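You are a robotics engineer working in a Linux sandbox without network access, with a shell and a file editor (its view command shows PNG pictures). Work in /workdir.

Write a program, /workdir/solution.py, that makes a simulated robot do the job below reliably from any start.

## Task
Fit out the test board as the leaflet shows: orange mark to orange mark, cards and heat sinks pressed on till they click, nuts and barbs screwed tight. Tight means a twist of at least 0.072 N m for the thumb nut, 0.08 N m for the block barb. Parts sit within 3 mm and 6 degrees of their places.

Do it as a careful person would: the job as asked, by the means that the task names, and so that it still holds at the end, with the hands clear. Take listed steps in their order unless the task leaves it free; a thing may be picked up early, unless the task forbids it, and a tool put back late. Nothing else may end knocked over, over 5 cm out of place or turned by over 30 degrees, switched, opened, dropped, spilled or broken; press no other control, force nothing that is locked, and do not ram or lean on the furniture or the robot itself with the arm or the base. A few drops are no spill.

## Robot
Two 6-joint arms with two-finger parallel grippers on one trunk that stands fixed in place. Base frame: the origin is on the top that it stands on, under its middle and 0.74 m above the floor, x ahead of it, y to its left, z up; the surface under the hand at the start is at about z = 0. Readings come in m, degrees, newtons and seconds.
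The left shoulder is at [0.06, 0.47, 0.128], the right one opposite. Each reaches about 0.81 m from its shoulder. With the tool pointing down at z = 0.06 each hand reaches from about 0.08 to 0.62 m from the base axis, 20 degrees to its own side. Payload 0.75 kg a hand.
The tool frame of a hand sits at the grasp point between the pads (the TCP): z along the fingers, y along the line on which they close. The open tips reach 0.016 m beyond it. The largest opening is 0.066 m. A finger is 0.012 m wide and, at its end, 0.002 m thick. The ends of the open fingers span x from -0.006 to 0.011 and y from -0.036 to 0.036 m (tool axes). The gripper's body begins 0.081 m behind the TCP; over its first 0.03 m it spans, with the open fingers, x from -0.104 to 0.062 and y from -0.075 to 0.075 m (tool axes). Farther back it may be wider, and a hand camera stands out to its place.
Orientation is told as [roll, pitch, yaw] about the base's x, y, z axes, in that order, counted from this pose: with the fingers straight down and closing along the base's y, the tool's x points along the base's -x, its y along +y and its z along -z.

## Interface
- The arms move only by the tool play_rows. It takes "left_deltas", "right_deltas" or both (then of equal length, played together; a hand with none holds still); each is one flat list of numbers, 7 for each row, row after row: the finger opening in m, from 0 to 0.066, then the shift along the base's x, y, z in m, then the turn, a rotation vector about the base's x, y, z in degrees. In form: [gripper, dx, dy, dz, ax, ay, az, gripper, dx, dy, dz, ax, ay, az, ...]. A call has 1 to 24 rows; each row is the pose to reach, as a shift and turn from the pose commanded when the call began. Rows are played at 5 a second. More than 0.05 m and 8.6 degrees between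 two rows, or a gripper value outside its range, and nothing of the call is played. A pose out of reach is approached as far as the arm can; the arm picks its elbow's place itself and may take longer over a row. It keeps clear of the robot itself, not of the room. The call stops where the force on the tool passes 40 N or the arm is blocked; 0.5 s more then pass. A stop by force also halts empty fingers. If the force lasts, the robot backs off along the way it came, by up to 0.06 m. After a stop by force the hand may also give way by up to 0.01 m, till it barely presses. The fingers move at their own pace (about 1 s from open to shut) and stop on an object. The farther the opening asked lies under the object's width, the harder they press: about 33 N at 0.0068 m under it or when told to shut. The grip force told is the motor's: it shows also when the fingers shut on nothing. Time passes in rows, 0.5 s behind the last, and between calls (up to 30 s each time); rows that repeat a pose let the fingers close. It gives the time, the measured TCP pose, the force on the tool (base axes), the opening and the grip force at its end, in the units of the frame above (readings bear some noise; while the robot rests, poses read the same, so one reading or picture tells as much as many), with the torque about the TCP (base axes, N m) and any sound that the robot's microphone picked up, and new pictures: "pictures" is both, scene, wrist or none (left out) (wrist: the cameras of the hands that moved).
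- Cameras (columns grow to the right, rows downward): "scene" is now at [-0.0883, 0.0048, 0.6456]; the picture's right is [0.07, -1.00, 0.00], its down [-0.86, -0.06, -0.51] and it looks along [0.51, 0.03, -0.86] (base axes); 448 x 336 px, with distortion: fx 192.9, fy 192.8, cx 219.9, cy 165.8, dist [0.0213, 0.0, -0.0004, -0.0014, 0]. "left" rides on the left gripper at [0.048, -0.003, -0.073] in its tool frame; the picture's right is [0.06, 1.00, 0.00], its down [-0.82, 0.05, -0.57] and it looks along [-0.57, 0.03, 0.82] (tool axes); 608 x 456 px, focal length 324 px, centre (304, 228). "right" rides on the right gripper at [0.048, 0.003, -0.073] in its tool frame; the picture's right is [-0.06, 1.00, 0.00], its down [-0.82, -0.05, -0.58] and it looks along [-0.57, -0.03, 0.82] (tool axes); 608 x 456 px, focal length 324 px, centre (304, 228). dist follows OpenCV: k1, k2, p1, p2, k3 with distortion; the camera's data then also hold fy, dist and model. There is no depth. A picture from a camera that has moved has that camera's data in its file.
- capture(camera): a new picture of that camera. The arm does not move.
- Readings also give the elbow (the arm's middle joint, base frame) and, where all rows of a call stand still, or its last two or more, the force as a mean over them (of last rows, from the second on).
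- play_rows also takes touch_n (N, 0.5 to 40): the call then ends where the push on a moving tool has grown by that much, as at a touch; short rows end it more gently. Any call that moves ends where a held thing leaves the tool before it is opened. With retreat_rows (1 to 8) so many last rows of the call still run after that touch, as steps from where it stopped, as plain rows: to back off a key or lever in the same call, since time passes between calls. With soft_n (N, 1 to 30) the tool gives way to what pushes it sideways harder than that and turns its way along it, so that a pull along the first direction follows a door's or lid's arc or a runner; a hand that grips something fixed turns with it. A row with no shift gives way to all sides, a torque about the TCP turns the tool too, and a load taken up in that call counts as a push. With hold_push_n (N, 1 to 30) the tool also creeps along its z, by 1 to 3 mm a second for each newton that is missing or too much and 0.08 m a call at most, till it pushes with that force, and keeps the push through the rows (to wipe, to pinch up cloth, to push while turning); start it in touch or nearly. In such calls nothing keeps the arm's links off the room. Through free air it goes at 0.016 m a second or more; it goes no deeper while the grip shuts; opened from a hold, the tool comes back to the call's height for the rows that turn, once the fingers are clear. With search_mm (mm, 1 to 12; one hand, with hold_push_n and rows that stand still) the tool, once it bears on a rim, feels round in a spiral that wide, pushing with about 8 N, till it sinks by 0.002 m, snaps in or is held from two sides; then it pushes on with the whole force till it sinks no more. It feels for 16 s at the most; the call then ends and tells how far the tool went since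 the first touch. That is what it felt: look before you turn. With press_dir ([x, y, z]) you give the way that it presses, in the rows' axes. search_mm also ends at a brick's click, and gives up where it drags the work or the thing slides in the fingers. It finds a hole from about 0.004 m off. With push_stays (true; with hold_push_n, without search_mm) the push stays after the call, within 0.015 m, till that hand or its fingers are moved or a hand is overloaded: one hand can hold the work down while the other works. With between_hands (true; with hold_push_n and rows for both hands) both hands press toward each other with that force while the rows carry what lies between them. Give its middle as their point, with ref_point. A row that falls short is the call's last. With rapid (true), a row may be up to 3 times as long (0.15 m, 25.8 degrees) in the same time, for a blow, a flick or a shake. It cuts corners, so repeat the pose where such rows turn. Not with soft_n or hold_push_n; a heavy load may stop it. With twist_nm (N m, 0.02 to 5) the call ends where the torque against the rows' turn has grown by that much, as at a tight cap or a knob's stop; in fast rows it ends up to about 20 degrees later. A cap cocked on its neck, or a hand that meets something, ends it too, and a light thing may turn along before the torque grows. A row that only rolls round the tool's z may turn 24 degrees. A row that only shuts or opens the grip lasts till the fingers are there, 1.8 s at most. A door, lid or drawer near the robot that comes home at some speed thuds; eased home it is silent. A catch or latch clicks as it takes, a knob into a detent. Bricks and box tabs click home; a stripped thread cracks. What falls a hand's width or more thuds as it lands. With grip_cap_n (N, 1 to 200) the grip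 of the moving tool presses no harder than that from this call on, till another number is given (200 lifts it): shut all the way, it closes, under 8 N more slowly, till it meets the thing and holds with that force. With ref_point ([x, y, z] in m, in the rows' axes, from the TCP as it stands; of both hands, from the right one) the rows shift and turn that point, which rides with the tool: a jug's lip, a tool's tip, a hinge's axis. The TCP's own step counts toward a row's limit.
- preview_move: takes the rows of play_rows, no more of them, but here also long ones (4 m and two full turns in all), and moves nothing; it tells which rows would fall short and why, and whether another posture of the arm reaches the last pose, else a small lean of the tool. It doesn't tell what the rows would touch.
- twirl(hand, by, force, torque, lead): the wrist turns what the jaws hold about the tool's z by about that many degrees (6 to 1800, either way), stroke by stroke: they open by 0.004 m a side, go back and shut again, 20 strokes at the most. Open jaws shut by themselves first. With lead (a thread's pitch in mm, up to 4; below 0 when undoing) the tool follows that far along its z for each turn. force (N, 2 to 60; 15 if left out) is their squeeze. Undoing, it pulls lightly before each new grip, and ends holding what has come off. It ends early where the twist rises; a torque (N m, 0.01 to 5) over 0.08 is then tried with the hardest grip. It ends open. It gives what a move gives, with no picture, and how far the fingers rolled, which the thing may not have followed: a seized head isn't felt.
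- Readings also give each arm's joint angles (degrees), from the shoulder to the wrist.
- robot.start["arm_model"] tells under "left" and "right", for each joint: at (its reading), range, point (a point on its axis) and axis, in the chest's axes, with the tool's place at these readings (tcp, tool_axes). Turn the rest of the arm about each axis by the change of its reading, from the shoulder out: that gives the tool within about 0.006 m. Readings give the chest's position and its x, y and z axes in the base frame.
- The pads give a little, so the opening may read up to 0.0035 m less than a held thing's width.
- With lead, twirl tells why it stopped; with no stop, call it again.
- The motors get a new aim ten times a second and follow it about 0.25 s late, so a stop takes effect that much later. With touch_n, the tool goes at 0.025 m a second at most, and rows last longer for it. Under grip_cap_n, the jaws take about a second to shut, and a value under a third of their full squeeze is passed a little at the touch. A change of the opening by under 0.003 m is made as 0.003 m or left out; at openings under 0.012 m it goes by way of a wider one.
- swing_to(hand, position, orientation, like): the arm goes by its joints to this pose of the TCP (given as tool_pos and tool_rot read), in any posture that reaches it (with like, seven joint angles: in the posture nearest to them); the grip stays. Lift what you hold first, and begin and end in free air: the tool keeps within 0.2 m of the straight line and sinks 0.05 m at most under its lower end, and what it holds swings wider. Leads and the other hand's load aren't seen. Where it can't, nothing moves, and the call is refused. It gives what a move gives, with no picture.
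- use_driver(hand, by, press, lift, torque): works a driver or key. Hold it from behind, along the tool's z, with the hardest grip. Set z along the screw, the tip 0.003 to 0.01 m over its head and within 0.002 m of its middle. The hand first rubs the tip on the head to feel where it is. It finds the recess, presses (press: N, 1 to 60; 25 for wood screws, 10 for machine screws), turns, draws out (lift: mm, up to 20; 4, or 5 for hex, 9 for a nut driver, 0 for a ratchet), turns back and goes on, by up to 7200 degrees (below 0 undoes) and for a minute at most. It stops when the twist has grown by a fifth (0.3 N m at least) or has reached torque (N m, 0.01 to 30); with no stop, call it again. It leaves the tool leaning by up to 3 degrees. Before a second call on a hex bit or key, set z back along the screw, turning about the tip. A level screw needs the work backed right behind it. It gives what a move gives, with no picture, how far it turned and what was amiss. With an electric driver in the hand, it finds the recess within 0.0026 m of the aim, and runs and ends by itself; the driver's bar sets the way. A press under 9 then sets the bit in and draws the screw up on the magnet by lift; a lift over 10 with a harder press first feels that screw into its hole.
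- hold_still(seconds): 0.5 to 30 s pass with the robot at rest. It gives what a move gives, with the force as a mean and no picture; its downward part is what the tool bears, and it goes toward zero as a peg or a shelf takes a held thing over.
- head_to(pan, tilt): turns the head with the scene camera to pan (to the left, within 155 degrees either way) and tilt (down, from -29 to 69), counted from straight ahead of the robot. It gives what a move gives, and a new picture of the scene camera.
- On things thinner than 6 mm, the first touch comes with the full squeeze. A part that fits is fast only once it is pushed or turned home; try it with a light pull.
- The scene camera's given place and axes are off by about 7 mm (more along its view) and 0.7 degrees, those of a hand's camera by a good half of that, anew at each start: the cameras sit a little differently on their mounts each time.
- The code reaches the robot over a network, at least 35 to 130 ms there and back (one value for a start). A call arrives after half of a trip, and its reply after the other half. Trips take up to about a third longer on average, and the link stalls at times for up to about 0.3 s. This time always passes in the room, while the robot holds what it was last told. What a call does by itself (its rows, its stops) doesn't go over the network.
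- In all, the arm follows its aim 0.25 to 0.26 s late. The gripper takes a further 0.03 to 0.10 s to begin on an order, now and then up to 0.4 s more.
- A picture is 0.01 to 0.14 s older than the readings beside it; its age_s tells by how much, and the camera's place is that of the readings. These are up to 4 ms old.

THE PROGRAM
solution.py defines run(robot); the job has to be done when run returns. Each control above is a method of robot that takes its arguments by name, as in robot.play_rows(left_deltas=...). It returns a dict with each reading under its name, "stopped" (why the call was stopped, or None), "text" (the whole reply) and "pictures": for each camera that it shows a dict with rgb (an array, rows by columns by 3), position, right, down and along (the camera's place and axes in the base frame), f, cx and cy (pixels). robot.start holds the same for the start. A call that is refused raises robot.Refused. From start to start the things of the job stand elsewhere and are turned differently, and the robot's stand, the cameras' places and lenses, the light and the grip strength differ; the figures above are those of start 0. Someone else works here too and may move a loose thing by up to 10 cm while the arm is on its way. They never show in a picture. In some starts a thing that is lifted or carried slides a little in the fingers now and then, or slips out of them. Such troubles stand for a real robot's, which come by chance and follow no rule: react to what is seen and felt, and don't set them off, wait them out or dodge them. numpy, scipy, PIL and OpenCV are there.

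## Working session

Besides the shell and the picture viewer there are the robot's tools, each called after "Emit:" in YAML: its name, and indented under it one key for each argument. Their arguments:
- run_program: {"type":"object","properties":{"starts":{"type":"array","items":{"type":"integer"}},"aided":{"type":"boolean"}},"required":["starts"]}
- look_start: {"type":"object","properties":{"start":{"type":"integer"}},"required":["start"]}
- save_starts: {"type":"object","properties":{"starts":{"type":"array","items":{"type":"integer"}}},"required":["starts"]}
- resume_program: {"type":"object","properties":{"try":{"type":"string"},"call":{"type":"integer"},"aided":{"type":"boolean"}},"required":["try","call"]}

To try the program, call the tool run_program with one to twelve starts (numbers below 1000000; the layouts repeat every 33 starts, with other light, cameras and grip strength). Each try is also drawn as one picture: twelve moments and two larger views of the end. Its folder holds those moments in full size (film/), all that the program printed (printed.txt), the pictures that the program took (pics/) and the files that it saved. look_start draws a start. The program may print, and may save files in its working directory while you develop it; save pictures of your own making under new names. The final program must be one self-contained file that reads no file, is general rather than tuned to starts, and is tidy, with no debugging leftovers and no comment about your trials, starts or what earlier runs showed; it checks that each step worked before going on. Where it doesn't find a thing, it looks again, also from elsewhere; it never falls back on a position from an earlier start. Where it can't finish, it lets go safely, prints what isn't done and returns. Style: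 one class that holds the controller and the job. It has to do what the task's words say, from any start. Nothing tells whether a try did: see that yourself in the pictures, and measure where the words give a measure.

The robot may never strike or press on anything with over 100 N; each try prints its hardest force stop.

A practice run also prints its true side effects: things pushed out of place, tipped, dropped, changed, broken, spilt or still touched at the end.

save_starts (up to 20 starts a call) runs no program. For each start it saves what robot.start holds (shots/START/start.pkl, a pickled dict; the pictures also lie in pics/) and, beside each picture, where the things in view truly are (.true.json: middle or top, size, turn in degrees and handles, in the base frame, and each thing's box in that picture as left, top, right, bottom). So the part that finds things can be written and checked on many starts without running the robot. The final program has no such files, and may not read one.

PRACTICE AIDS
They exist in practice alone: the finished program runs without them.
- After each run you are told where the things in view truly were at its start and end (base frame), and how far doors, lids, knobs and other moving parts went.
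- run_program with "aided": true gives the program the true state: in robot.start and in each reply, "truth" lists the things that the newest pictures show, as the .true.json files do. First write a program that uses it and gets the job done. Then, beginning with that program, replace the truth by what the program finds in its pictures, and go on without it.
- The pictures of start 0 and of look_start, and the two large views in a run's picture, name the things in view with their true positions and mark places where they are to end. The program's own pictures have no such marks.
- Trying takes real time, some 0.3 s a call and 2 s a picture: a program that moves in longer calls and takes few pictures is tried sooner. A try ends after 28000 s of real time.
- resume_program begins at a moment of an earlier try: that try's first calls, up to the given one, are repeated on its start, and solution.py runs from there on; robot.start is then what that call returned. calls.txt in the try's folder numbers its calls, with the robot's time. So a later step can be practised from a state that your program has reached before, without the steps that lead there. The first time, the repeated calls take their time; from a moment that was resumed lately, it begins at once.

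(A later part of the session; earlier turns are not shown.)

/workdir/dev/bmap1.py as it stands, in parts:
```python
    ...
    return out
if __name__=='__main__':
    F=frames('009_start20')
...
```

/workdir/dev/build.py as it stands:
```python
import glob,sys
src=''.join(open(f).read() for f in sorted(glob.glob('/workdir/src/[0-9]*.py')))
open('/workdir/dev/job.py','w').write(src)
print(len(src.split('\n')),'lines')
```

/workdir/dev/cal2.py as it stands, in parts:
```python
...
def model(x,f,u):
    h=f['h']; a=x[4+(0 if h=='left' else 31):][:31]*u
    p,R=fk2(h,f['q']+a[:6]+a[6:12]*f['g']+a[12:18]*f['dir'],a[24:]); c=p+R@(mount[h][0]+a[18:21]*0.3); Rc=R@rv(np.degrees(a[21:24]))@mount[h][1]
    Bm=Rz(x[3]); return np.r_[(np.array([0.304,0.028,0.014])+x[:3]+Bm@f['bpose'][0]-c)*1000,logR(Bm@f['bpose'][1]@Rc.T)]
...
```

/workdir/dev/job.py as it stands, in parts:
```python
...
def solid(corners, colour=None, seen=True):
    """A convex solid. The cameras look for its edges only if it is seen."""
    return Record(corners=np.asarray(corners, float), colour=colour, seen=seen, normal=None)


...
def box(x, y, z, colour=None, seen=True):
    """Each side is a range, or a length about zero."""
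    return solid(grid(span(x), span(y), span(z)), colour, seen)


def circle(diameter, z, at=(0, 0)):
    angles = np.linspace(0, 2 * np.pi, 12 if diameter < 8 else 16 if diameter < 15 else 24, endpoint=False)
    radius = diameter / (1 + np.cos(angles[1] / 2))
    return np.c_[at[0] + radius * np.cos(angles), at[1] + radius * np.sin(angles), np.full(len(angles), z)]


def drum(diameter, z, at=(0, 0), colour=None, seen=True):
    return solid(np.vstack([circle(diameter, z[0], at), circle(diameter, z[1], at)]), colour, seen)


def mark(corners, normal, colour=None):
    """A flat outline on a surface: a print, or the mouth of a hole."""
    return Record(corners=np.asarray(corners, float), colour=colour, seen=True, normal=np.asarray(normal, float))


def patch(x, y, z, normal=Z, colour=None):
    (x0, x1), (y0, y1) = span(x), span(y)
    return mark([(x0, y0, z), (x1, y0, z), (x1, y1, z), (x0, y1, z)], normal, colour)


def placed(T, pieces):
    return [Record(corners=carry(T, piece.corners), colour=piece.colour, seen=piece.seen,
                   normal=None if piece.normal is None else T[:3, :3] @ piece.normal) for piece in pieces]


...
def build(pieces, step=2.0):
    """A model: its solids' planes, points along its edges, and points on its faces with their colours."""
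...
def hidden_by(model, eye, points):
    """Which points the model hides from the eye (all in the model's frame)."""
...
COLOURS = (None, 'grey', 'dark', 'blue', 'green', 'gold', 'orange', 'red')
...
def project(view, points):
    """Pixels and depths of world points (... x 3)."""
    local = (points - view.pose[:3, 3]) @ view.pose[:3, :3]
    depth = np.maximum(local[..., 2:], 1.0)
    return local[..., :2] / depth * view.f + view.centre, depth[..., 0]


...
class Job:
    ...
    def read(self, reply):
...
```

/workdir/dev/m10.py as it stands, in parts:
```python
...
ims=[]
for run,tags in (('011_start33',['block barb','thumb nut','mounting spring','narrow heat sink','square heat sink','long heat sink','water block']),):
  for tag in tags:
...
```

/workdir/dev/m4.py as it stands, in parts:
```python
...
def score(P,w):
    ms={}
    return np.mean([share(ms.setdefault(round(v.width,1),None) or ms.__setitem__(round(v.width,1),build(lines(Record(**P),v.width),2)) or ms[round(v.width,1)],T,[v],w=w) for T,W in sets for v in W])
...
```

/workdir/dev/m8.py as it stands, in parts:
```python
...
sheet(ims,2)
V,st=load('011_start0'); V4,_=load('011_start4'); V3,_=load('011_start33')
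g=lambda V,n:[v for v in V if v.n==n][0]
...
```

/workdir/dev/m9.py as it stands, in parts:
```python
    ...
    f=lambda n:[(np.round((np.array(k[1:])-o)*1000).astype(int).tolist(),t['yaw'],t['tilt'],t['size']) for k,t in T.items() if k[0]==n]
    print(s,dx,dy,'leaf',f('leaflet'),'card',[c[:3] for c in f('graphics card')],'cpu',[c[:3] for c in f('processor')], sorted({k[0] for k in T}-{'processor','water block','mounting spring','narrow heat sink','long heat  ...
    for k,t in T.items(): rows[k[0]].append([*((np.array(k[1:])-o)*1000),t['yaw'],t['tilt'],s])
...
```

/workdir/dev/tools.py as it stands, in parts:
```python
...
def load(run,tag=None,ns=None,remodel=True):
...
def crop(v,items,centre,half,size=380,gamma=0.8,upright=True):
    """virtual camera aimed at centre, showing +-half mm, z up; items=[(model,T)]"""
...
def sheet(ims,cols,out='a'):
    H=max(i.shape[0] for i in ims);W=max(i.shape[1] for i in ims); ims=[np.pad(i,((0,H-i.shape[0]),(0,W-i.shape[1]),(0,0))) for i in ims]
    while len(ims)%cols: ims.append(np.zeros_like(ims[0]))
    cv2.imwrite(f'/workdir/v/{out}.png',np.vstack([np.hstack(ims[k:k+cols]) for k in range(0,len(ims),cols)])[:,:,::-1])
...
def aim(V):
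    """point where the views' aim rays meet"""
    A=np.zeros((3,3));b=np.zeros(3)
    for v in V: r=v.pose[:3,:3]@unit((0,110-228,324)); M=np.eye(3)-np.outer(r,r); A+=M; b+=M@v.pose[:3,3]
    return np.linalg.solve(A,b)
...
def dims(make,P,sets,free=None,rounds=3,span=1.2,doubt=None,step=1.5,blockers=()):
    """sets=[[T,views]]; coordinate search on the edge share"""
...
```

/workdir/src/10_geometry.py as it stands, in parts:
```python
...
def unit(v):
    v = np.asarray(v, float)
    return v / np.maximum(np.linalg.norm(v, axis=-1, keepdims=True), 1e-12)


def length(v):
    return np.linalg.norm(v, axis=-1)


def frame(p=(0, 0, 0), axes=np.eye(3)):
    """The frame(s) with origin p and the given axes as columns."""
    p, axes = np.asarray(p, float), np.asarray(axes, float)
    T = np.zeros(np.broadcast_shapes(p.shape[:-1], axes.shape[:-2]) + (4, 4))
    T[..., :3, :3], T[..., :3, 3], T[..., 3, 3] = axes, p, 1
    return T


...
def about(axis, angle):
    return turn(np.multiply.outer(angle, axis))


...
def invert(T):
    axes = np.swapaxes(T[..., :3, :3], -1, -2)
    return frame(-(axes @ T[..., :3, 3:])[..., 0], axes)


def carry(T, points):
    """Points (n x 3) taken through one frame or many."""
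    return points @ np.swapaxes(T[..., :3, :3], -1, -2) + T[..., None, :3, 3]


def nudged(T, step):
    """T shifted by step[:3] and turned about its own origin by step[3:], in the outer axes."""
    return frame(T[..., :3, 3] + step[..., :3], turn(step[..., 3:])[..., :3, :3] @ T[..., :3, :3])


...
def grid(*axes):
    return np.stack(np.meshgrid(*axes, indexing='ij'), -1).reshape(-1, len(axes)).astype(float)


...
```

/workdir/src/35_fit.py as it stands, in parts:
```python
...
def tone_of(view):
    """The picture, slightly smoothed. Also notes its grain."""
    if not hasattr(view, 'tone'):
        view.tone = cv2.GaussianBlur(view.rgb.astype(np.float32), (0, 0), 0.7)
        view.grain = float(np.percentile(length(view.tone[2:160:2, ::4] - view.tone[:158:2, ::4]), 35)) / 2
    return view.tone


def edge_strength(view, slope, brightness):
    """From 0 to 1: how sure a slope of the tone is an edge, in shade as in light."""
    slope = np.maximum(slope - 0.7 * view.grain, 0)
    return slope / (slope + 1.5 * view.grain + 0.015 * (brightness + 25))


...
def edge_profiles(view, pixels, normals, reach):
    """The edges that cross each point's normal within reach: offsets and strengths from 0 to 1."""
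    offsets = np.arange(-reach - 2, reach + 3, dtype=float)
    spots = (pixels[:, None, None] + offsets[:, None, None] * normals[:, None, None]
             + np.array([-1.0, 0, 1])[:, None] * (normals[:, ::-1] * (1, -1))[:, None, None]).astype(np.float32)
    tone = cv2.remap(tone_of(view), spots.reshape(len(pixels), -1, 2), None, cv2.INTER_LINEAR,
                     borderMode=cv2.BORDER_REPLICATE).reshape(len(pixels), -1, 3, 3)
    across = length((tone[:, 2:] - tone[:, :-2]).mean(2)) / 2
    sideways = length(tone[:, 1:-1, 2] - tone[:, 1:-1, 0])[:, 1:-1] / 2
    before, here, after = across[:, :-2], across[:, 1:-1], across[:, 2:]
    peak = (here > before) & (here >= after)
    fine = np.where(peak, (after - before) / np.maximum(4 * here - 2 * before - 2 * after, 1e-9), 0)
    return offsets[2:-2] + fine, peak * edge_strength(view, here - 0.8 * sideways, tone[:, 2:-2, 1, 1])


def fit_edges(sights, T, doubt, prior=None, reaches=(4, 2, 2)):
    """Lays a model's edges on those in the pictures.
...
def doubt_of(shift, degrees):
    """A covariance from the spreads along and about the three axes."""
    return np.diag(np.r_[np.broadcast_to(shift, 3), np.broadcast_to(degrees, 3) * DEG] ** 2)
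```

View /workdir/v/a.png

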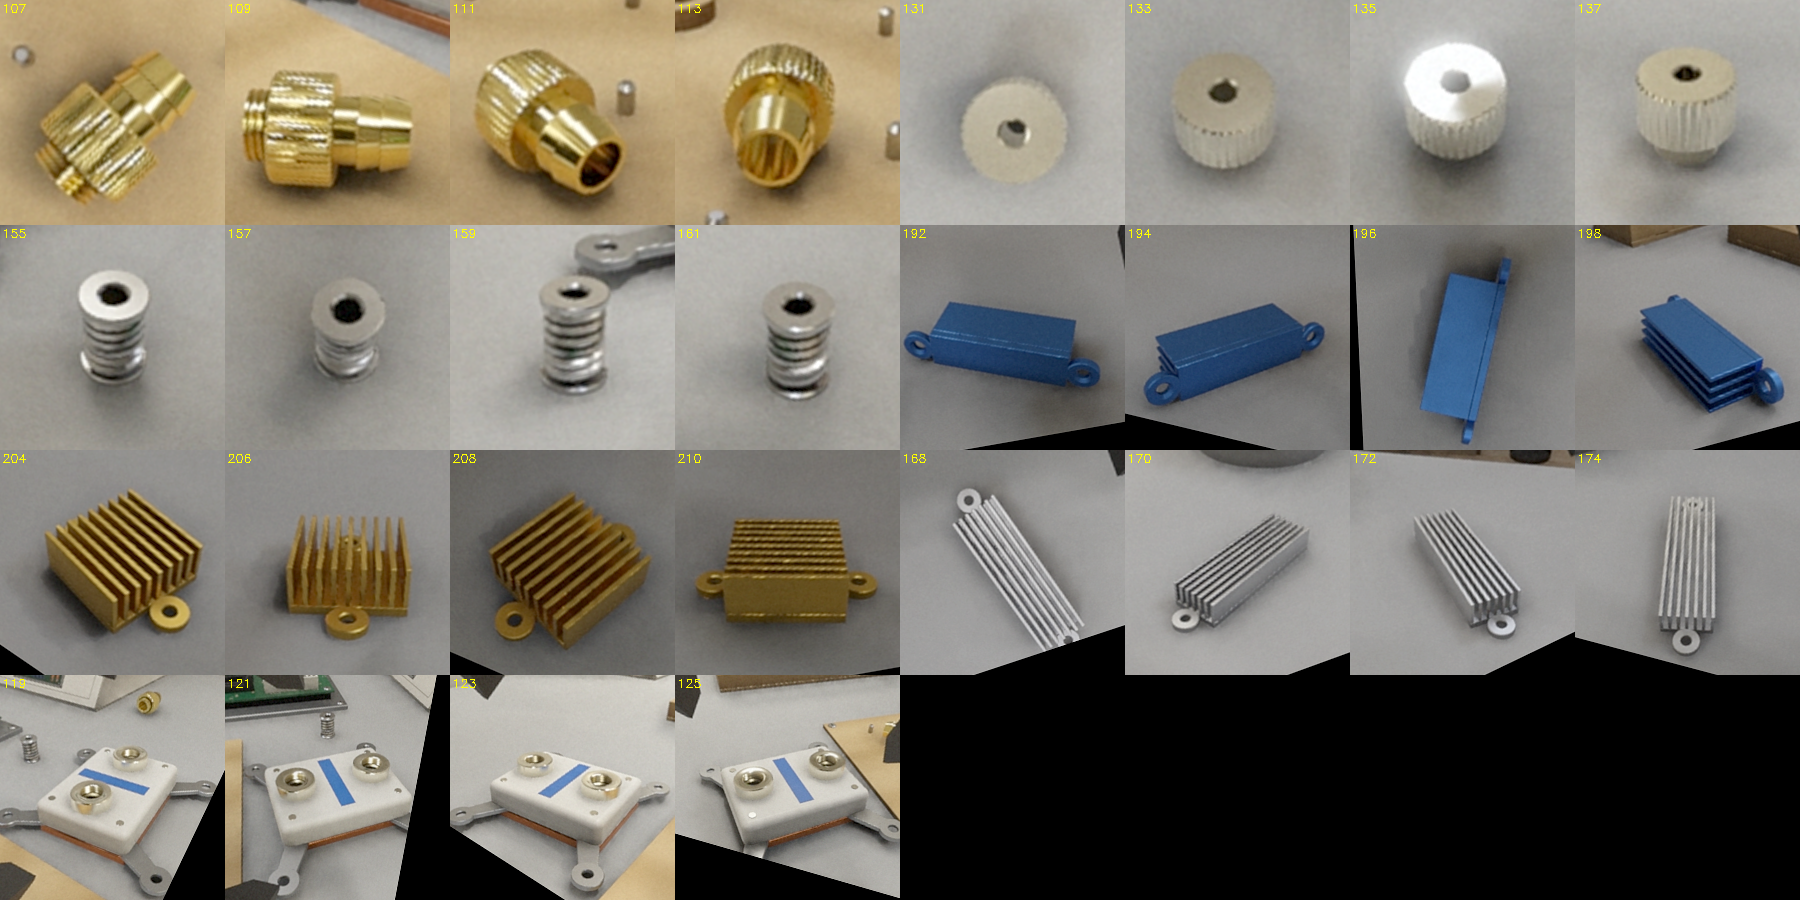

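```bash
cd /workdir && cat > src/40_search.py <<'E'


# ------------------------------------------------------------------------------------ searching pictures for models

def colour_names(rgb):
    """Each pixel's place in COLOURS, with the light's cast taken out."""
    logs = np.log(cv2.GaussianBlur(rgb, (0, 0), 0.8) + np.float32(6))
    red, blue, bright = logs[..., 0] - logs[..., 1], logs[..., 2] - logs[..., 1], logs.max(-1)
    pale = (np.abs(red) < 0.12) & (np.abs(blue + 0.03) < 0.18) & (bright > 4.4)
    if pale.mean() > 0.05:
        red, blue = red - np.median(red[pale]), blue - np.median(blue[pale])
    rules = {'blue': (blue > 0.13) & (red < -0.18), 'green': (red < -0.14) & (blue < 0.08),
             'red': (red > 0.4) & (blue > -0.25), 'orange': (red > 0.34) & (blue < -0.25), 'gold': blue < -0.55,
             'dark': bright < 4.3, 'grey': (np.abs(red) < 0.14) & (np.abs(blue + 0.04) < 0.24)}
    return np.select(list(rules.values()), [COLOURS.index(name) for name in rules]).astype(np.uint8)


def outline_mask(view, solids):
    """The pixels that the solids (each given by its corners) cover."""
    mask = np.zeros(view.rgb.shape[:2], np.uint8)
    for corners in solids:
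        pixels, depth = project(view, corners)
        if (depth > 10).sum() > 2:
            cv2.fillConvexPoly(mask, cv2.convexHull(pixels[depth > 10].round().astype(np.int32)), 1)
    return mask


def prepare(view):
    """Adds the maps that a search reads: the edges' doubled directions at two scales, and the colours."""
    if hasattr(view, 'fields'):
        return
    tone = tone_of(view).astype(np.float32)
    across, down = cv2.Sobel(tone, -1, 1, 0, scale=1 / 8), cv2.Sobel(tone, -1, 0, 1, scale=1 / 8)
    add = lambda image: cv2.transform(image, np.ones((1, 3)))
    doubled = np.dstack([add(across * across - down * down), add(2 * across * down)])
    size = cv2.magnitude(doubled[..., 0], doubled[..., 1]) + 1e-6
    covered = cv2.dilate(outline_mask(view, view.covers), np.ones((7, 7)))
    covered[[0, -1]] = covered[:, [0, -1]] = 1
    strength = edge_strength(view, np.sqrt(size), tone[..., 1]) ** 2 * (1 - covered)
    edges = np.dstack([doubled * (strength / size)[..., None], strength])
    view.fields = []
    for blur in (3.0, 1.0):
        spread = cv2.GaussianBlur(edges, (0, 0), blur)
        view.fields.append((127 * spread[..., :2] / (spread[..., 2:] + 0.16 / blur)).astype(np.int8).reshape(-1, 2))
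    view.busy = cv2.blur(strength, (9, 9)) > 0.03
    view.colours = np.where(covered, 255, colour_names(view.rgb)).astype(np.uint8)


def pixel_index(view, flat):
    """Where the rays (x / z and y / z in the camera's frame) fall in the flattened picture."""
    rows, columns = view.rgb.shape[:2]
    u, v = flat[0] * view.f + np.float32(view.centre[0] + 0.5), flat[1] * view.f + np.float32(view.centre[1] + 0.5)
    return np.clip(v, 0, rows - 1).astype(np.int32) * columns + np.clip(u, 0, columns - 1).astype(np.int32)


def aspects_of(model):
    """For 8 x 16 directions of sight: some of the model's visible edge points and of its coloured spots."""
    if not hasattr(model, 'aspects'):
        random, edges, skin = np.random.default_rng(0), model.edges, model.skin[model.skin[:, 6] > 0]
        edges, skin, lines, spots = random.permutation(edges)[:1200], random.permutation(skin)[:300], [], []
        for polar, azimuth in (grid(range(8), range(-8, 8)) + 0.5) * np.pi / 8:
            sight = np.array([np.sin(polar) * np.cos(azimuth), np.sin(polar) * np.sin(azimuth), np.cos(polar)])
            left, right = edges[:, 6:9] @ sight, edges[:, 9:12] @ sight
            seen = edges[np.where(edges[:, 12] > 0, left * right < 0, np.maximum(left, right) > 0.12)][:300]
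            seen = seen[~hidden_by(model, 2000 * sight, seen[:, :3])]
            share = np.cumsum(seen[:, 13] * length(np.cross(seen[:, 3:6], sight)))
            lines.append(seen[np.searchsorted(share, (np.arange(56) + 0.5) / 56 * share[-1]), :6])
            seen = skin[skin[:, 3:6] @ sight > 0.25]
            spots.append(np.resize(seen[~hidden_by(model, 2000 * sight, seen[:, :3])][:, [0, 1, 2, 6]], (24, 4)))
        model.aspects = np.float32(lines).transpose(0, 2, 1).copy(), np.float32(spots).transpose(0, 2, 1).copy()
    return model.aspects


def likeness(model, poses, views, fine):
    """How well the pictures bear out the model at each pose, by its edges and by its colours (each up to 1)."""
    lines, spots = aspects_of(model)
    sums = np.zeros((4, len(poses)))
    for view in views:
        prepare(view)
        local = np.float32(invert(view.pose) @ poses)
        ahead = np.flatnonzero((local[:, 2, 3] > 30) & (np.abs(local[:, :2, 3]) < local[:, 2:3, 3] * (1.1, 0.8)).all(1))
        axes, place = local[ahead, :3, :3], local[ahead, :3, 3:]
        sight = unit(-(place * axes).sum(1))
        aspect = ((np.arccos(0.9999 * sight[:, 2]) * 8 / np.pi).astype(int) * 16
                  + (np.arctan2(sight[:, 1], sight[:, 0]) * 7.999 / np.pi + 8).astype(int))
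        weight = np.minimum(200 / length(place[..., 0]), 1.3) ** 2
        x, y, z = (axes @ lines[aspect, :3] + place).transpose(1, 0, 2)
        dx, dy, dz = (axes @ lines[aspect, 3:]).transpose(1, 0, 2)
        x, y = x / np.maximum(z, 1), y / np.maximum(z, 1)
        dx, dy, index = dx - x * dz, dy - y * dz, pixel_index(view, (x, y))
        field = view.fields[fine].take(index, 0)
        match = (field[..., 0] * (dy * dy - dx * dx) - field[..., 1] * (2 * dx * dy)) / (dx * dx + dy * dy + 1e-6)
        shown = view.colours.take(index) < 255
        x, y, z = (axes @ spots[aspect, :3] + place).transpose(1, 0, 2)
        names = view.colours.take(pixel_index(view, (x / np.maximum(z, 1), y / np.maximum(z, 1))))
        sums[:, ahead] += weight * [(match * shown).mean(1) / 127, shown.mean(1),
                                    (names == spots[aspect, 3]).mean(1), (names < 255).mean(1)]
    return sums[0] / (sums[1] + 0.15), sums[2] / (sums[3] + 0.15)


def climb(score, poses, spread, random, settle=None, rounds=6, keep=5):
    """Improves the best of the poses by random steps of falling size. Gives the poses and their scores."""
    values, starts = score(poses, 0), []
    for _ in range(keep):
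        starts.append(poses[np.argmax(values)])
        near = (length(poses[:, :3, 3] - starts[-1][:3, 3]) < 2 * spread[0]) & (
            (poses[:, :3, :3] * starts[-1][:3, :3]).sum((1, 2)) > 2.2)
        values = np.where(near, -9, values)
    poses = np.array(starts)
    for k in range(rounds):
        steps = random.normal(size=(keep, 60, 6)) * spread * 0.72 ** k * random.uniform(0.2, 1, (keep, 60, 1))
        steps[:, 0] = 0
        trials = nudged(poses[:, None], steps).reshape(-1, 4, 4)
        trials = settle(trials) if settle else trials
        values = score(trials, int(k >= rounds // 2)).reshape(keep, -1)
        poses = trials.reshape(keep, -1, 4, 4)[np.arange(keep), values.argmax(1)]
    order = np.argsort(-values.max(1))
    return poses[order], values.max(1)[order]
E
python3 - <<'E'
import re
p='/workdir/src/35_fit.py'; s=open(p).read()
s=s.replace("""        view.tone = cv2.GaussianBlur(view.rgb.astype(np.float32), (0, 0), 0.7)
        view.grain = float(np.percentile(length(view.tone[2:160:2, ::4] - view.tone[:158:2, ::4]), 35)) / 2
""","""        view.tone = cv2.GaussianBlur(view.rgb, (0, 0), 0.7)
        steps = np.diff(view.tone[:160:2, ::4].astype(float), axis=0)
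        view.grain = float(np.mean(np.sort(length(steps), None)[:steps.size // 5])) / 2 + 0.1
""")
s=s.replace("borderMode=cv2.BORDER_REPLICATE).reshape(len(pixels), -1, 3, 3)","borderMode=cv2.BORDER_REPLICATE).reshape(len(pixels), -1, 3, 3).astype(np.float32)")
open(p,'w').write(s)
E
python3 dev/build.py
cd dev && cat > pm.py <<'E'
from tools import *
def ring(d,z,at,hole,colour):
    return [drum(d,z,at,colour),mark(circle(hole,z[1],at),Z),mark(circle(hole,z[0],at),-Z)]
def sink(w,l,h,n,ear,colour,base=2.5,fin=1.3,ed=11,et=2.5,hole=4.5):
    xs=np.linspace(-1,1,n)*(w-fin)/2
    return [box(w,l,(0,base),colour)]+[box((x-fin/2,x+fin/2),l,(base-0.5,h),colour) for x in xs]+ring(ed,(0,et),(0,ear),hole,colour)+ring(ed,(0,et),(0,-ear),hole,colour)
def rounded(x,y,r,z):
    return np.vstack([circle(2*r,zz,(sx*(x/2-r),sy*(y/2-r))) for sx in(-1,1) for sy in(-1,1) for zz in z])
M={}
M['narrow heat sink']=(lambda P:sink(P.w,P.l,P.h,4,P.ear,'blue',P.base,P.fin,P.ed,P.et,P.hole),dict(w=14,l=48,h=20,ear=29,base=3,fin=1.3,ed=11,et=2.5,hole=4.8))
M['long heat sink']=(lambda P:sink(P.w,P.l,P.h,6,P.ear,'grey',P.base,P.fin,P.ed,P.et,P.hole),dict(w=22,l=70,h=13,ear=40,base=3,fin=1.3,ed=11,et=2.5,hole=4.8))
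M['square heat sink']=(lambda P:sink(P.w,P.l,P.h,9,P.ear,'gold',P.base,P.fin,P.ed,P.et,P.hole),dict(w=32,l=32,h=15,ear=21,base=3,fin=1.3,ed=11,et=2.5,hole=4.8))
M['thumb nut']=(lambda P:ring(P.d,(P.z,P.h),(0,0),P.hole,'grey')[:2]+ring(P.d2,(0,P.z),(0,0),P.hole,'grey')[::2],dict(d=18,z=5,h=16,hole=5,d2=11))
M['mounting spring']=(lambda P:ring(P.d,(P.h-P.t,P.h),(0,0),P.hole,'grey')[:2]+ring(P.d,(0,P.t),(0,0),P.hole,'grey')[::2]+[drum(P.d2,(0.5,17.5),colour='grey')],dict(d=12,t=1.2,h=18,hole=5,d2=10.5))
M['block barb']=(lambda P:[drum(P.d1,(0,P.z1+1),colour='gold'),drum(P.d,(P.z1,P.z2),colour='gold'),solid(np.vstack([circle(P.d3,P.z2-1),circle(P.d3,P.z3),circle(P.d4,P.h)]),'gold'),mark(circle(P.hole,P.h),Z),mark(circle(P.hole2,0),-Z)],dict(d1=13,z1=4.5,d=20,z2=16,d3=12.5,z3=24,d4=10.5,h=29.5,hole=8,hole2=8))
def block(P):
    out=[solid(rounded(P.w,P.l,P.r,(P.z1,P.z2)),'grey'),box(P.cw,P.cl,(0,P.z1+.1),'orange'),patch(P.sl,P.sw,P.z2,colour='blue')]
    for s in(-1,1): out+=[drum(P.pd,(P.z2-1,P.pz),(0,s*P.py)),mark(circle(P.ph,P.pz,(0,s*P.py)),Z)]
    for a,b in grid((-1,1),(-1,1)):
        out+=ring(P.rd,(P.a0,P.a1),(a*P.hx,b*P.hy),P.hole,'grey')+placed(about(Z,np.arctan2(b*P.hy,a*P.hx)),[box((20,54),P.aw,(P.a0,P.a1),'grey')])
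    return out
M['water block']=(block,dict(w=52,l=70,r=4,z1=10,z2=24,cw=50,cl=68,sl=41,sw=8,pd=21,pz=28,py=22,ph=12,rd=14,a0=6,a1=9,hx=44,hy=40,hole=5,aw=10))
M['processor']=(lambda P:[box(P.l,P.w,(0,P.t),'green'),box(P.l2,P.w2,(P.t-.5,P.h),'grey'),mark([(-P.tx,P.ty,P.h),(-P.tx+P.tl,P.ty,P.h),(-P.tx,P.ty-P.tl,P.h)],Z,'orange')],dict(l=45,w=37.5,t=1.5,l2=38,w2=32,h=4,tx=18,ty=15,tl=12.5))
M['graphics card']=(lambda P:[box((-.8,.8),P.l,(P.z0,P.h),'dark'),box((-.8,.8),(P.t0,P.t1),(0,P.z0+.5),'gold'),box((-P.t,-.7),(P.s0,P.s1),(P.sz0,P.sz1),'red')]+placed(frame((-P.t,0,0),np.array([Y,-Z,-X]).T),[mark(circle(P.fd,0,(y,-P.fz)),Z,'dark') for y in(P.f0,P.f1)]),dict(l=150,z0=15,h=64,t0=-42,t1=43,t=16,s0=-74,s1=74,sz0=16,sz1=63,fd=40,fz=40,f0=-35,f1=35))
def allposes(c,model,tilts,n=36,r=6):
    mid=(model.corners.min(0)+model.corners.max(0))/2
    R=np.concatenate([about(Z,np.arange(n)*2*np.pi/n)@t for t in tilts]); sh=grid(np.arange(-r,r+1,3),np.arange(-r,r+1,3),[0])
    return (frame(c+sh)[:,None]@R@frame(-mid)).reshape(-1,4,4)
def find(model,V,c,tilts,n=36):
    mid=(model.corners.min(0)+model.corners.max(0))/2
    for v in V: v.covers=[]
    sc=lambda P,f:(lambda e,c:e+0.5*c)(*likeness(model,P@frame(-mid),V,f))
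    P,s=climb(sc,allposes(c,model,tilts,n)@frame(mid),np.r_[3,3,2,.1,.1,.1],np.random.default_rng(0),rounds=8)
    T,cov,sh=fit_edges([(model,v,()) for v in V],P[0]@frame(-mid),doubt_of(3,5)); print('  found',s,sh); return T
if __name__=='__main__':
    name=sys.argv[1]; make,P=M[name]; m=build(make(Record(**P)),1.5); sets=[]
    for run in ('011_start33','011_start4'):
        V,st=load(run,name)
        for k in range(0,len(V),6):
            W=V[k:k+6]; t=time.time(); T=find(m,W,aim(W),[np.eye(4),about(Y,np.pi/2),about(Y,-np.pi/2)]); print(run,time.time()-t,T[:3,3],T[:3,2]); sets.append([T,W])
    if len(sys.argv)>2: P,m=dims(make,P,sets,doubt=doubt_of(1,2),free=None if sys.argv[2]=='all' else sys.argv[2].split(','))
    h=length(np.ptp(m.corners,axis=0))*0.55; mid=(m.corners.min(0)+m.corners.max(0))/2
    for T,W in sets: print(T[:3,3],T[:3,2])
    pickle.dump((P,[s[0] for s in sets]),open('/workdir/dev/fit_%s.pkl'%name.replace(' ','_'),'wb'))
    sheet([crop(v,[(m,T)],carry(T,mid[None])[0],h,300,0.7) for T,W in sets for v in W[:6]],6,name.split()[0])
E
for n in "narrow heat sink" "long heat sink" "square heat sink" "thumb nut" "mounting spring" "block barb" "water block" processor "graphics card"; do echo $n; python3 pm.py "$n"; done
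python3 - <<'E'
import cv2,numpy as np
cv2.imwrite('/workdir/v/a.png',np.vstack([cv2.imread(f'/workdir/v/{n}.png') for n in('water','processor','graphics')]))
E
```

```text
845 lines
narrow heat sink
  found [1.06 1.01 0.86 0.81 0.74] 0.4304246779579215
011_start33 0.40140318870544434 [ -8.04 394.04   6.18] [0.22 0.98 0.01]
  found [0.94 0.85 0.78 0.75 0.59] 0.2946033175060395
011_start4 0.3275032043457031 [-65.82 489.31   7.87] [ 0.79 -0.61  0.04]
[ -8.04 394.04   6.18] [0.22 0.98 0.01]
[-65.82 489.31   7.87] [ 0.79 -0.61  0.04]
long heat sink
  found [1.09 1.08 1.05 1.01 0.99] 0.4287634684858835
011_start33 0.4147677421569824 [-248.41  125.18   -0.67] [ 0.01 -0.01  1.  ]
  found [0.8  0.79 0.79 0.78 0.74] 0.23624069201637032
011_start4 0.3711564540863037 [ 34.97 437.38  26.43] [ 0.73  0.69 -0.04]
[-248.41  125.18   -0.67] [ 0.01 -0.01  1.  ]
[ 34.97 437.38  26.43] [ 0.73  0.69 -0.04]
square heat sink
  found [0.88 0.85 0.85 0.85 0.78] 0.4659148866547748
011_start33 0.39632248878479004 [183.36 442.22  -0.17] [ 0. -0.  1.]
[183.36 442.22  -0.17] [ 0. -0.  1.]
thumb nut
  found [1.03 1.02 1.02 1.01 1.  ] 0.38916252028861875
011_start33 0.3488898277282715 [-233.57 -250.7    -0.74] [-0.05 -0.01  1.  ]
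[-233.57 -250.7    -0.74] [-0.05 -0.01  1.  ]
mounting spring
  found [0.97 0.94 0.94 0.94 0.93] 0.4128161677005499
011_start33 0.34137463569641113 [ 127.03 -176.97   -1.06] [ 0.02 -0.    1.  ]
  found [1.03 1.01 0.99 0.97 0.97] 0.3940346766231328
011_start4 0.3112502098083496 [ 215.99 -326.72   -2.33] [-0.07 -0.02  1.  ]
[ 127.03 -176.97   -1.06] [ 0.02 -0.    1.  ]
[ 215.99 -326.72   -2.33] [-0.07 -0.02  1.  ]
block barb
  found [0.74 0.7  0.5  0.48 0.48] 0.35039984495161225
011_start33 0.3247060775756836 [   3.54 -288.78   12.67] [ 0.67 -0.74  0.02]
  found [0.72 0.64 0.46 0.44 0.43] 0.35618406022786536
011_start4 0.2865633964538574 [ -23.81 -343.48   11.49] [-0.85  0.53  0.04]
[   3.54 -288.78   12.67] [ 0.67 -0.74  0.02]
[ -23.81 -343.48   11.49] [-0.85  0.53  0.04]
water block
  found [0.9  0.87 0.86 0.85 0.82] 0.2608804949443743
011_start33 0.41074395179748535 [ 112.54 -261.1    -3.7 ] [0.04 0.   1.  ]
  found [0.85 0.85 0.84 0.83 0.72] 0.21436359099691246
011_start4 0.3225255012512207 [ 153.79 -226.94   -4.55] [0.03 0.01 1.  ]
[ 112.54 -261.1    -3.7 ] [0.04 0.   1.  ]
[ 153.79 -226.94   -4.55] [0.03 0.01 1.  ]
processor
  found [1.14 1.14 1.05 1.05 0.7 ] 0.4593021477543259
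011_start33 0.3279848098754883 [ -60.37 -208.56   13.19] [0.   0.01 1.  ]
  found [1.11 1.01 0.94 0.77 0.75] 0.3864725133240959
011_start4 0.29476189613342285 [ -22.27 -204.1    11.08] [ 0.22 -0.21  0.95]
[ -60.37 -208.56   13.19] [0.   0.01 1.  ]
[ -22.27 -204.1    11.08] [ 0.22 -0.21  0.95]
graphics card
  found [0.84 0.8  0.76 0.72 0.71] 0.3117405181765256
011_start33 0.37310218811035156 [227.3  239.38  14.98] [-1.   -0.06  0.  ]
  found [0.56 0.55 0.53 0.52 0.51] 0.22976425020574784
011_start4 0.3681204319000244 [135.84 260.13   3.05] [-0.1  -0.    0.99]
[227.3  239.38  14.98] [-1.   -0.06  0.  ]
[135.84 260.13   3.05] [-0.1  -0.    0.99]
```

View /workdir/v/a.png

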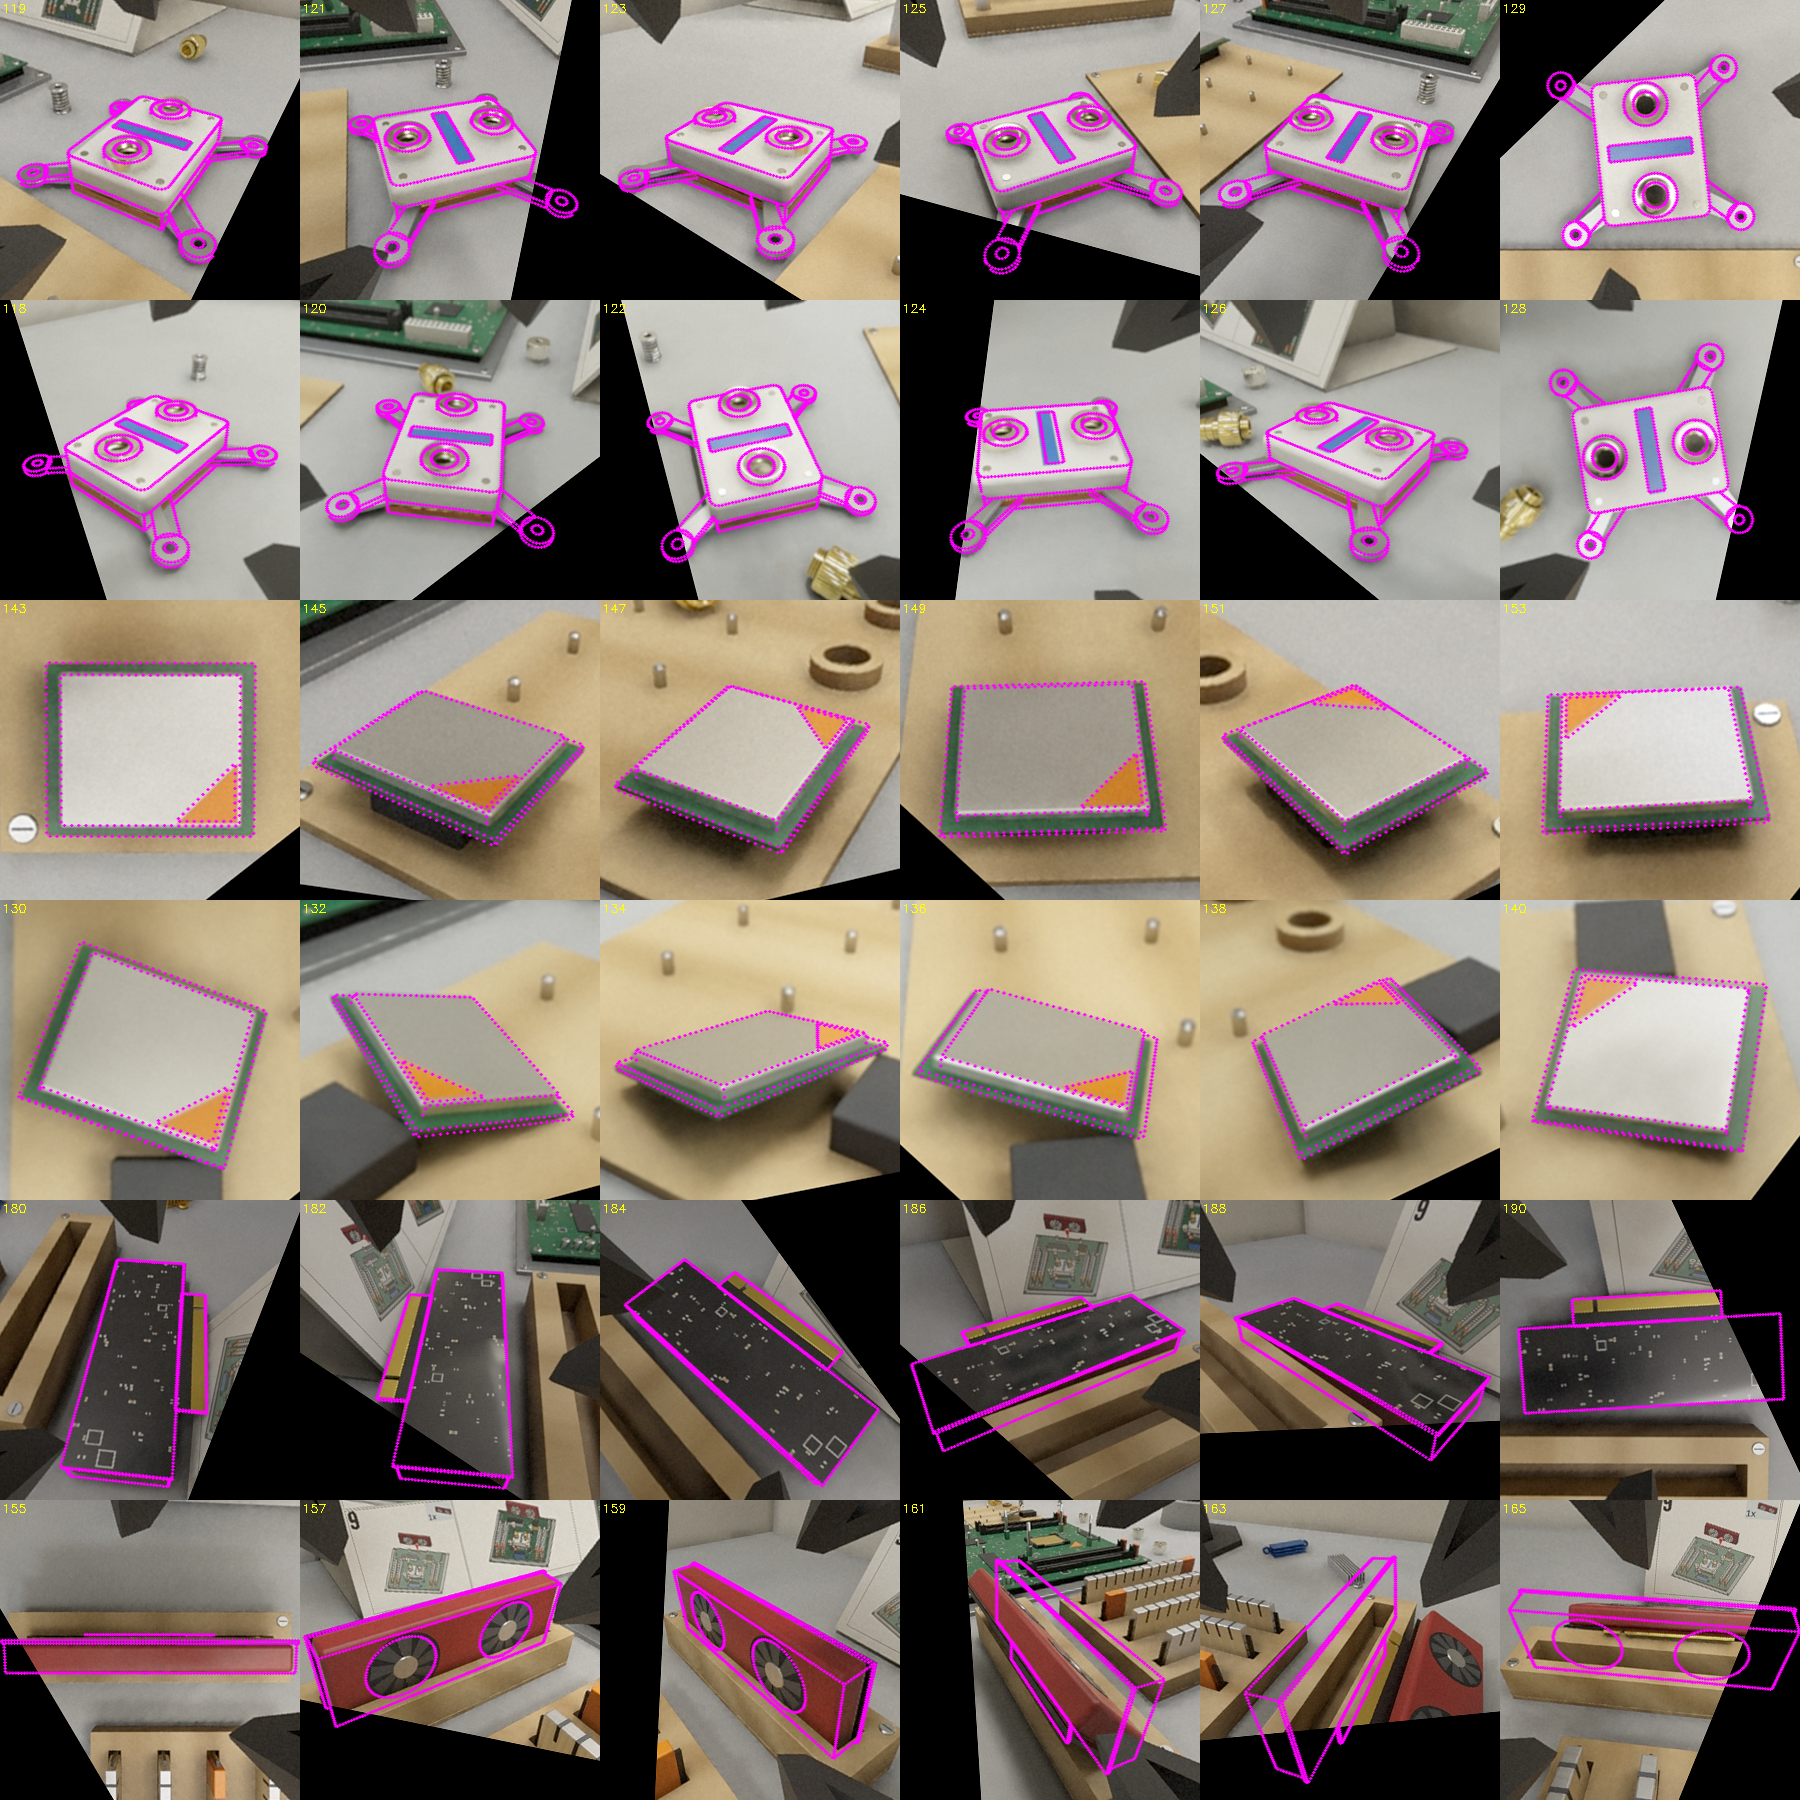

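```bash
cd /workdir/dev && (for n in "narrow heat sink" "long heat sink" "square heat sink" "thumb nut" ; do echo $n; python3 pm.py "$n" all; done > /tmp/o1 2>&1 &
for n in "mounting spring" "block barb" processor ; do echo $n; python3 pm.py "$n" all; done > /tmp/o2 2>&1; wait); cat /tmp/o1 /tmp/o2 | grep -v found
python3 - <<'E'
import cv2,numpy as np
cv2.imwrite('/workdir/v/a.png',np.vstack([cv2.imread(f'/workdir/v/{n}.png')[:300] for n in('narrow','long','square','thumb','mounting','block')]))
E
```

```text
narrow heat sink
011_start33 0.34431028366088867 [ -8.04 394.04   6.18] [0.22 0.98 0.01]
011_start4 0.360731840133667 [-65.82 489.31   7.87] [ 0.79 -0.61  0.04]
{'w': 13.83, 'l': 48.0, 'h': 19.84, 'ear': 29.0, 'base': 3.27, 'fin': 1.47, 'ed': 11.03, 'et': 2.88, 'hole': 2.58} share [np.float64(0.48), np.float64(0.5)]
[ -7.97 394.07   6.14] [0.22 0.98 0.01]
[-65.97 489.62   6.56] [ 0.79 -0.61  0.  ]
long heat sink
011_start33 0.3889613151550293 [-248.41  125.18   -0.67] [ 0.01 -0.01  1.  ]
011_start4 0.32846903800964355 [ 34.97 437.38  26.43] [ 0.73  0.69 -0.04]
{'w': 21.75, 'l': 69.86, 'h': 12.99, 'ear': 39.94, 'base': 2.92, 'fin': 0.02, 'ed': 10.8, 'et': 3.25, 'hole': 4.23} share [np.float64(0.44), np.float64(0.29)]
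[-248.26  125.27   -0.75] [ 0.02 -0.02  1.  ]
[ 35.21 437.31  26.13] [ 0.72  0.69 -0.04]
square heat sink
011_start33 0.43969058990478516 [183.36 442.22  -0.17] [ 0. -0.  1.]
{'w': 32.02, 'l': 31.86, 'h': 15.01, 'ear': 21.03, 'base': 1.85, 'fin': 1.58, 'ed': 11.04, 'et': 2.39, 'hole': 4.5} share [np.float64(0.51)]
[183.42 442.24  -0.15] [ 0. -0.  1.]
thumb nut
011_start33 0.32502293586730957 [-233.57 -250.7    -0.74] [-0.05 -0.01  1.  ]
{'d': 17.5, 'z': 5.12, 'h': 15.87, 'hole': 4.74, 'd2': 11.5} share [np.float64(0.5)]
[-233.72 -250.67   -0.67] [-0.03 -0.    1.  ]
mounting spring
011_start33 0.35122251510620117 [ 127.03 -176.97   -1.06] [ 0.02 -0.    1.  ]
011_start4 0.3043091297149658 [ 215.99 -326.72   -2.33] [-0.07 -0.02  1.  ]
Traceback (most recent call last):
  File "/workdir/dev/pm.py", line 41, in <module>
    if len(sys.argv)>2: P,m=dims(make,P,sets,doubt=doubt_of(1,2),free=None if sys.argv[2]=='all' else sys.argv[2].split(','))
                            ~~~~^^^^^^^^^^^^^^^^^^^^^^^^^^^^^^^^^^^^^^^^^^^^^^^^^^^^^^^^^^^^^^^^^^^^^^^^^^^^^^^^^^^^^^^^^^^^^
  File "/workdir/dev/tools.py", line 82, in dims
    sc=[np.mean([share(m,s[0],s[1],blockers,0.9 if r==0 else 0.6) for s in sets]) for m in (build(make(Record(**{**P,k:x})),step) for x in xs)]
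                                                                                           ^^^^^^^^^^^^^^^^^^^^^^^^^^^^^^^^^^^^^^^^^^^^^^^^^^^
  File "/workdir/dev/tools.py", line 82, in <genexpr>
    sc=[np.mean([share(m,s[0],s[1],blockers,0.9 if r==0 else 0.6) for s in sets]) for m in (build(make(Record(**{**P,k:x})),step) for x in xs)]
                                                                                            ~~~~~^^^^^^^^^^^^^^^^^^^^^^^^^^^^^^^^
  File "/workdir/dev/job.py", line 290, in build
    own, sides, faces = hull_of(piece)
                        ~~~~~~~^^^^^^^
  File "/workdir/dev/job.py", line 277, in hull_of
    hull = ConvexHull(corners)
  File "scipy/spatial/_qhull.pyx", line 2492, in scipy.spatial._qhull.ConvexHull.__init__
  File "scipy/spatial/_qhull.pyx", line 356, in scipy.spatial._qhull._Qhull.__init__
scipy.spatial._qhull.QhullError: QH6154 Qhull precision error: Initial simplex is flat (facet 1 is coplanar with the interior point)

While executing:  | qhull i Qt
Options selected for Qhull 2020.2.r 2020/08/31:
  run-id 19448460  incidence  Qtriangulate  _pre-merge  _zero-centrum
  _max-width 12  Error-roundoff 2.4e-14  _one-merge 1.7e-13
  _near-inside 8.5e-13  Visible-distance 4.9e-14  U-max-coplanar 4.9e-14
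  Width-outside 9.7e-14  _wide-facet 2.9e-13  _maxoutside 1.9e-13

The input to qhull appears to be less than 3 dimensional, or a
computation has overflowed.

Qhull could not construct a clearly convex simplex from points:
- p4(v4): 3.8e-16   6.1    18
- p12(v3): -1.1e-15  -6.1    18
- p0(v2):   6.1     0    18
- p8(v1):  -6.1 7.5e-16    18

The center point is coplanar with a facet, or a vertex is coplanar
with a neighboring facet.  The maximum round off error for
computing distances is 2.4e-14.  The center point, facets and distances
to the center point are as follows:

center point -2.22e-16 1.876e-16       18

facet p12 p0 p8 distance=    0
facet p4 p0 p8 distance=    0
facet p4 p12 p8 distance=    0
facet p4 p12 p0 distance=    0

These points either have a maximum or minimum x-coordinate, or
they maximize the determinant for k coordinates.  Trial points
are first selected from points that maximize a coordinate.

The min and max coordinates for each dimension are:
  0:    -6.129     6.129  difference= 12.26
  1:    -6.129     6.129  difference= 12.26
  2:        18        18  difference=    0

If the input should be full dimensional, you have several options that
may determine an initial simplex:
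  - use 'QJ'  to joggle the input and make it full dimensional
  - use 'QbB' to scale the points to the unit cube
  - use 'QR0' to randomly rotate the input for different maximum points
  - use 'Qs'  to search all points for the initial simplex
  - use 'En'  to specify a maximum roundoff error less than 2.4e-14.
  - trace execution with 'T3' to see the determinant for each point.

If the input is lower dimensional:
  - use 'QJ' to joggle the input and make it full dimensional
  - use 'Qbk:0Bk:0' to delete coordinate k from the input.  You should
    pick the coordinate with the least range.  The hull will have the
    correct topology.
  - determine the flat containing the points, rotate the points
    into a coordinate plane, and delete the other coordinates.
  - add one or more points to make the input full dimensional.

block barb
011_start33 0.4950244426727295 [   3.54 -288.78   12.67] [ 0.67 -0.74  0.02]
011_start4 0.402432918548584 [ -23.81 -343.48   11.49] [-0.85  0.53  0.04]
{'d1': 12.56, 'z1': 4.67, 'd': 19.92, 'z2': 15.78, 'd3': 12.57, 'z3': 25.96, 'd4': 9.5, 'h': 28.75, 'hole': 9.45, 'hole2': 10.07} share [np.float64(0.44), np.float64(0.41)]
[   3.6  -288.87   12.91] [ 0.68 -0.74  0.  ]
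[ -23.69 -343.44   11.74] [-0.85  0.53  0.02]
processor
011_start33 0.3911325931549072 [ -60.37 -208.56   13.19] [0.   0.01 1.  ]
011_start4 0.4008142948150635 [ -22.27 -204.1    11.08] [ 0.22 -0.21  0.95]
{'l': 44.93, 'w': 37.42, 't': 1.0, 'l2': 38.49, 'w2': 32.26, 'h': 4.14, 'tx': 18.52, 'ty': 15.39, 'tl': 12.66} share [np.float64(0.54), np.float64(0.43)]
[ -60.31 -208.48   13.24] [0. 0. 1.]
[ -22.35 -204.22   11.02] [ 0.23 -0.21  0.95]
```

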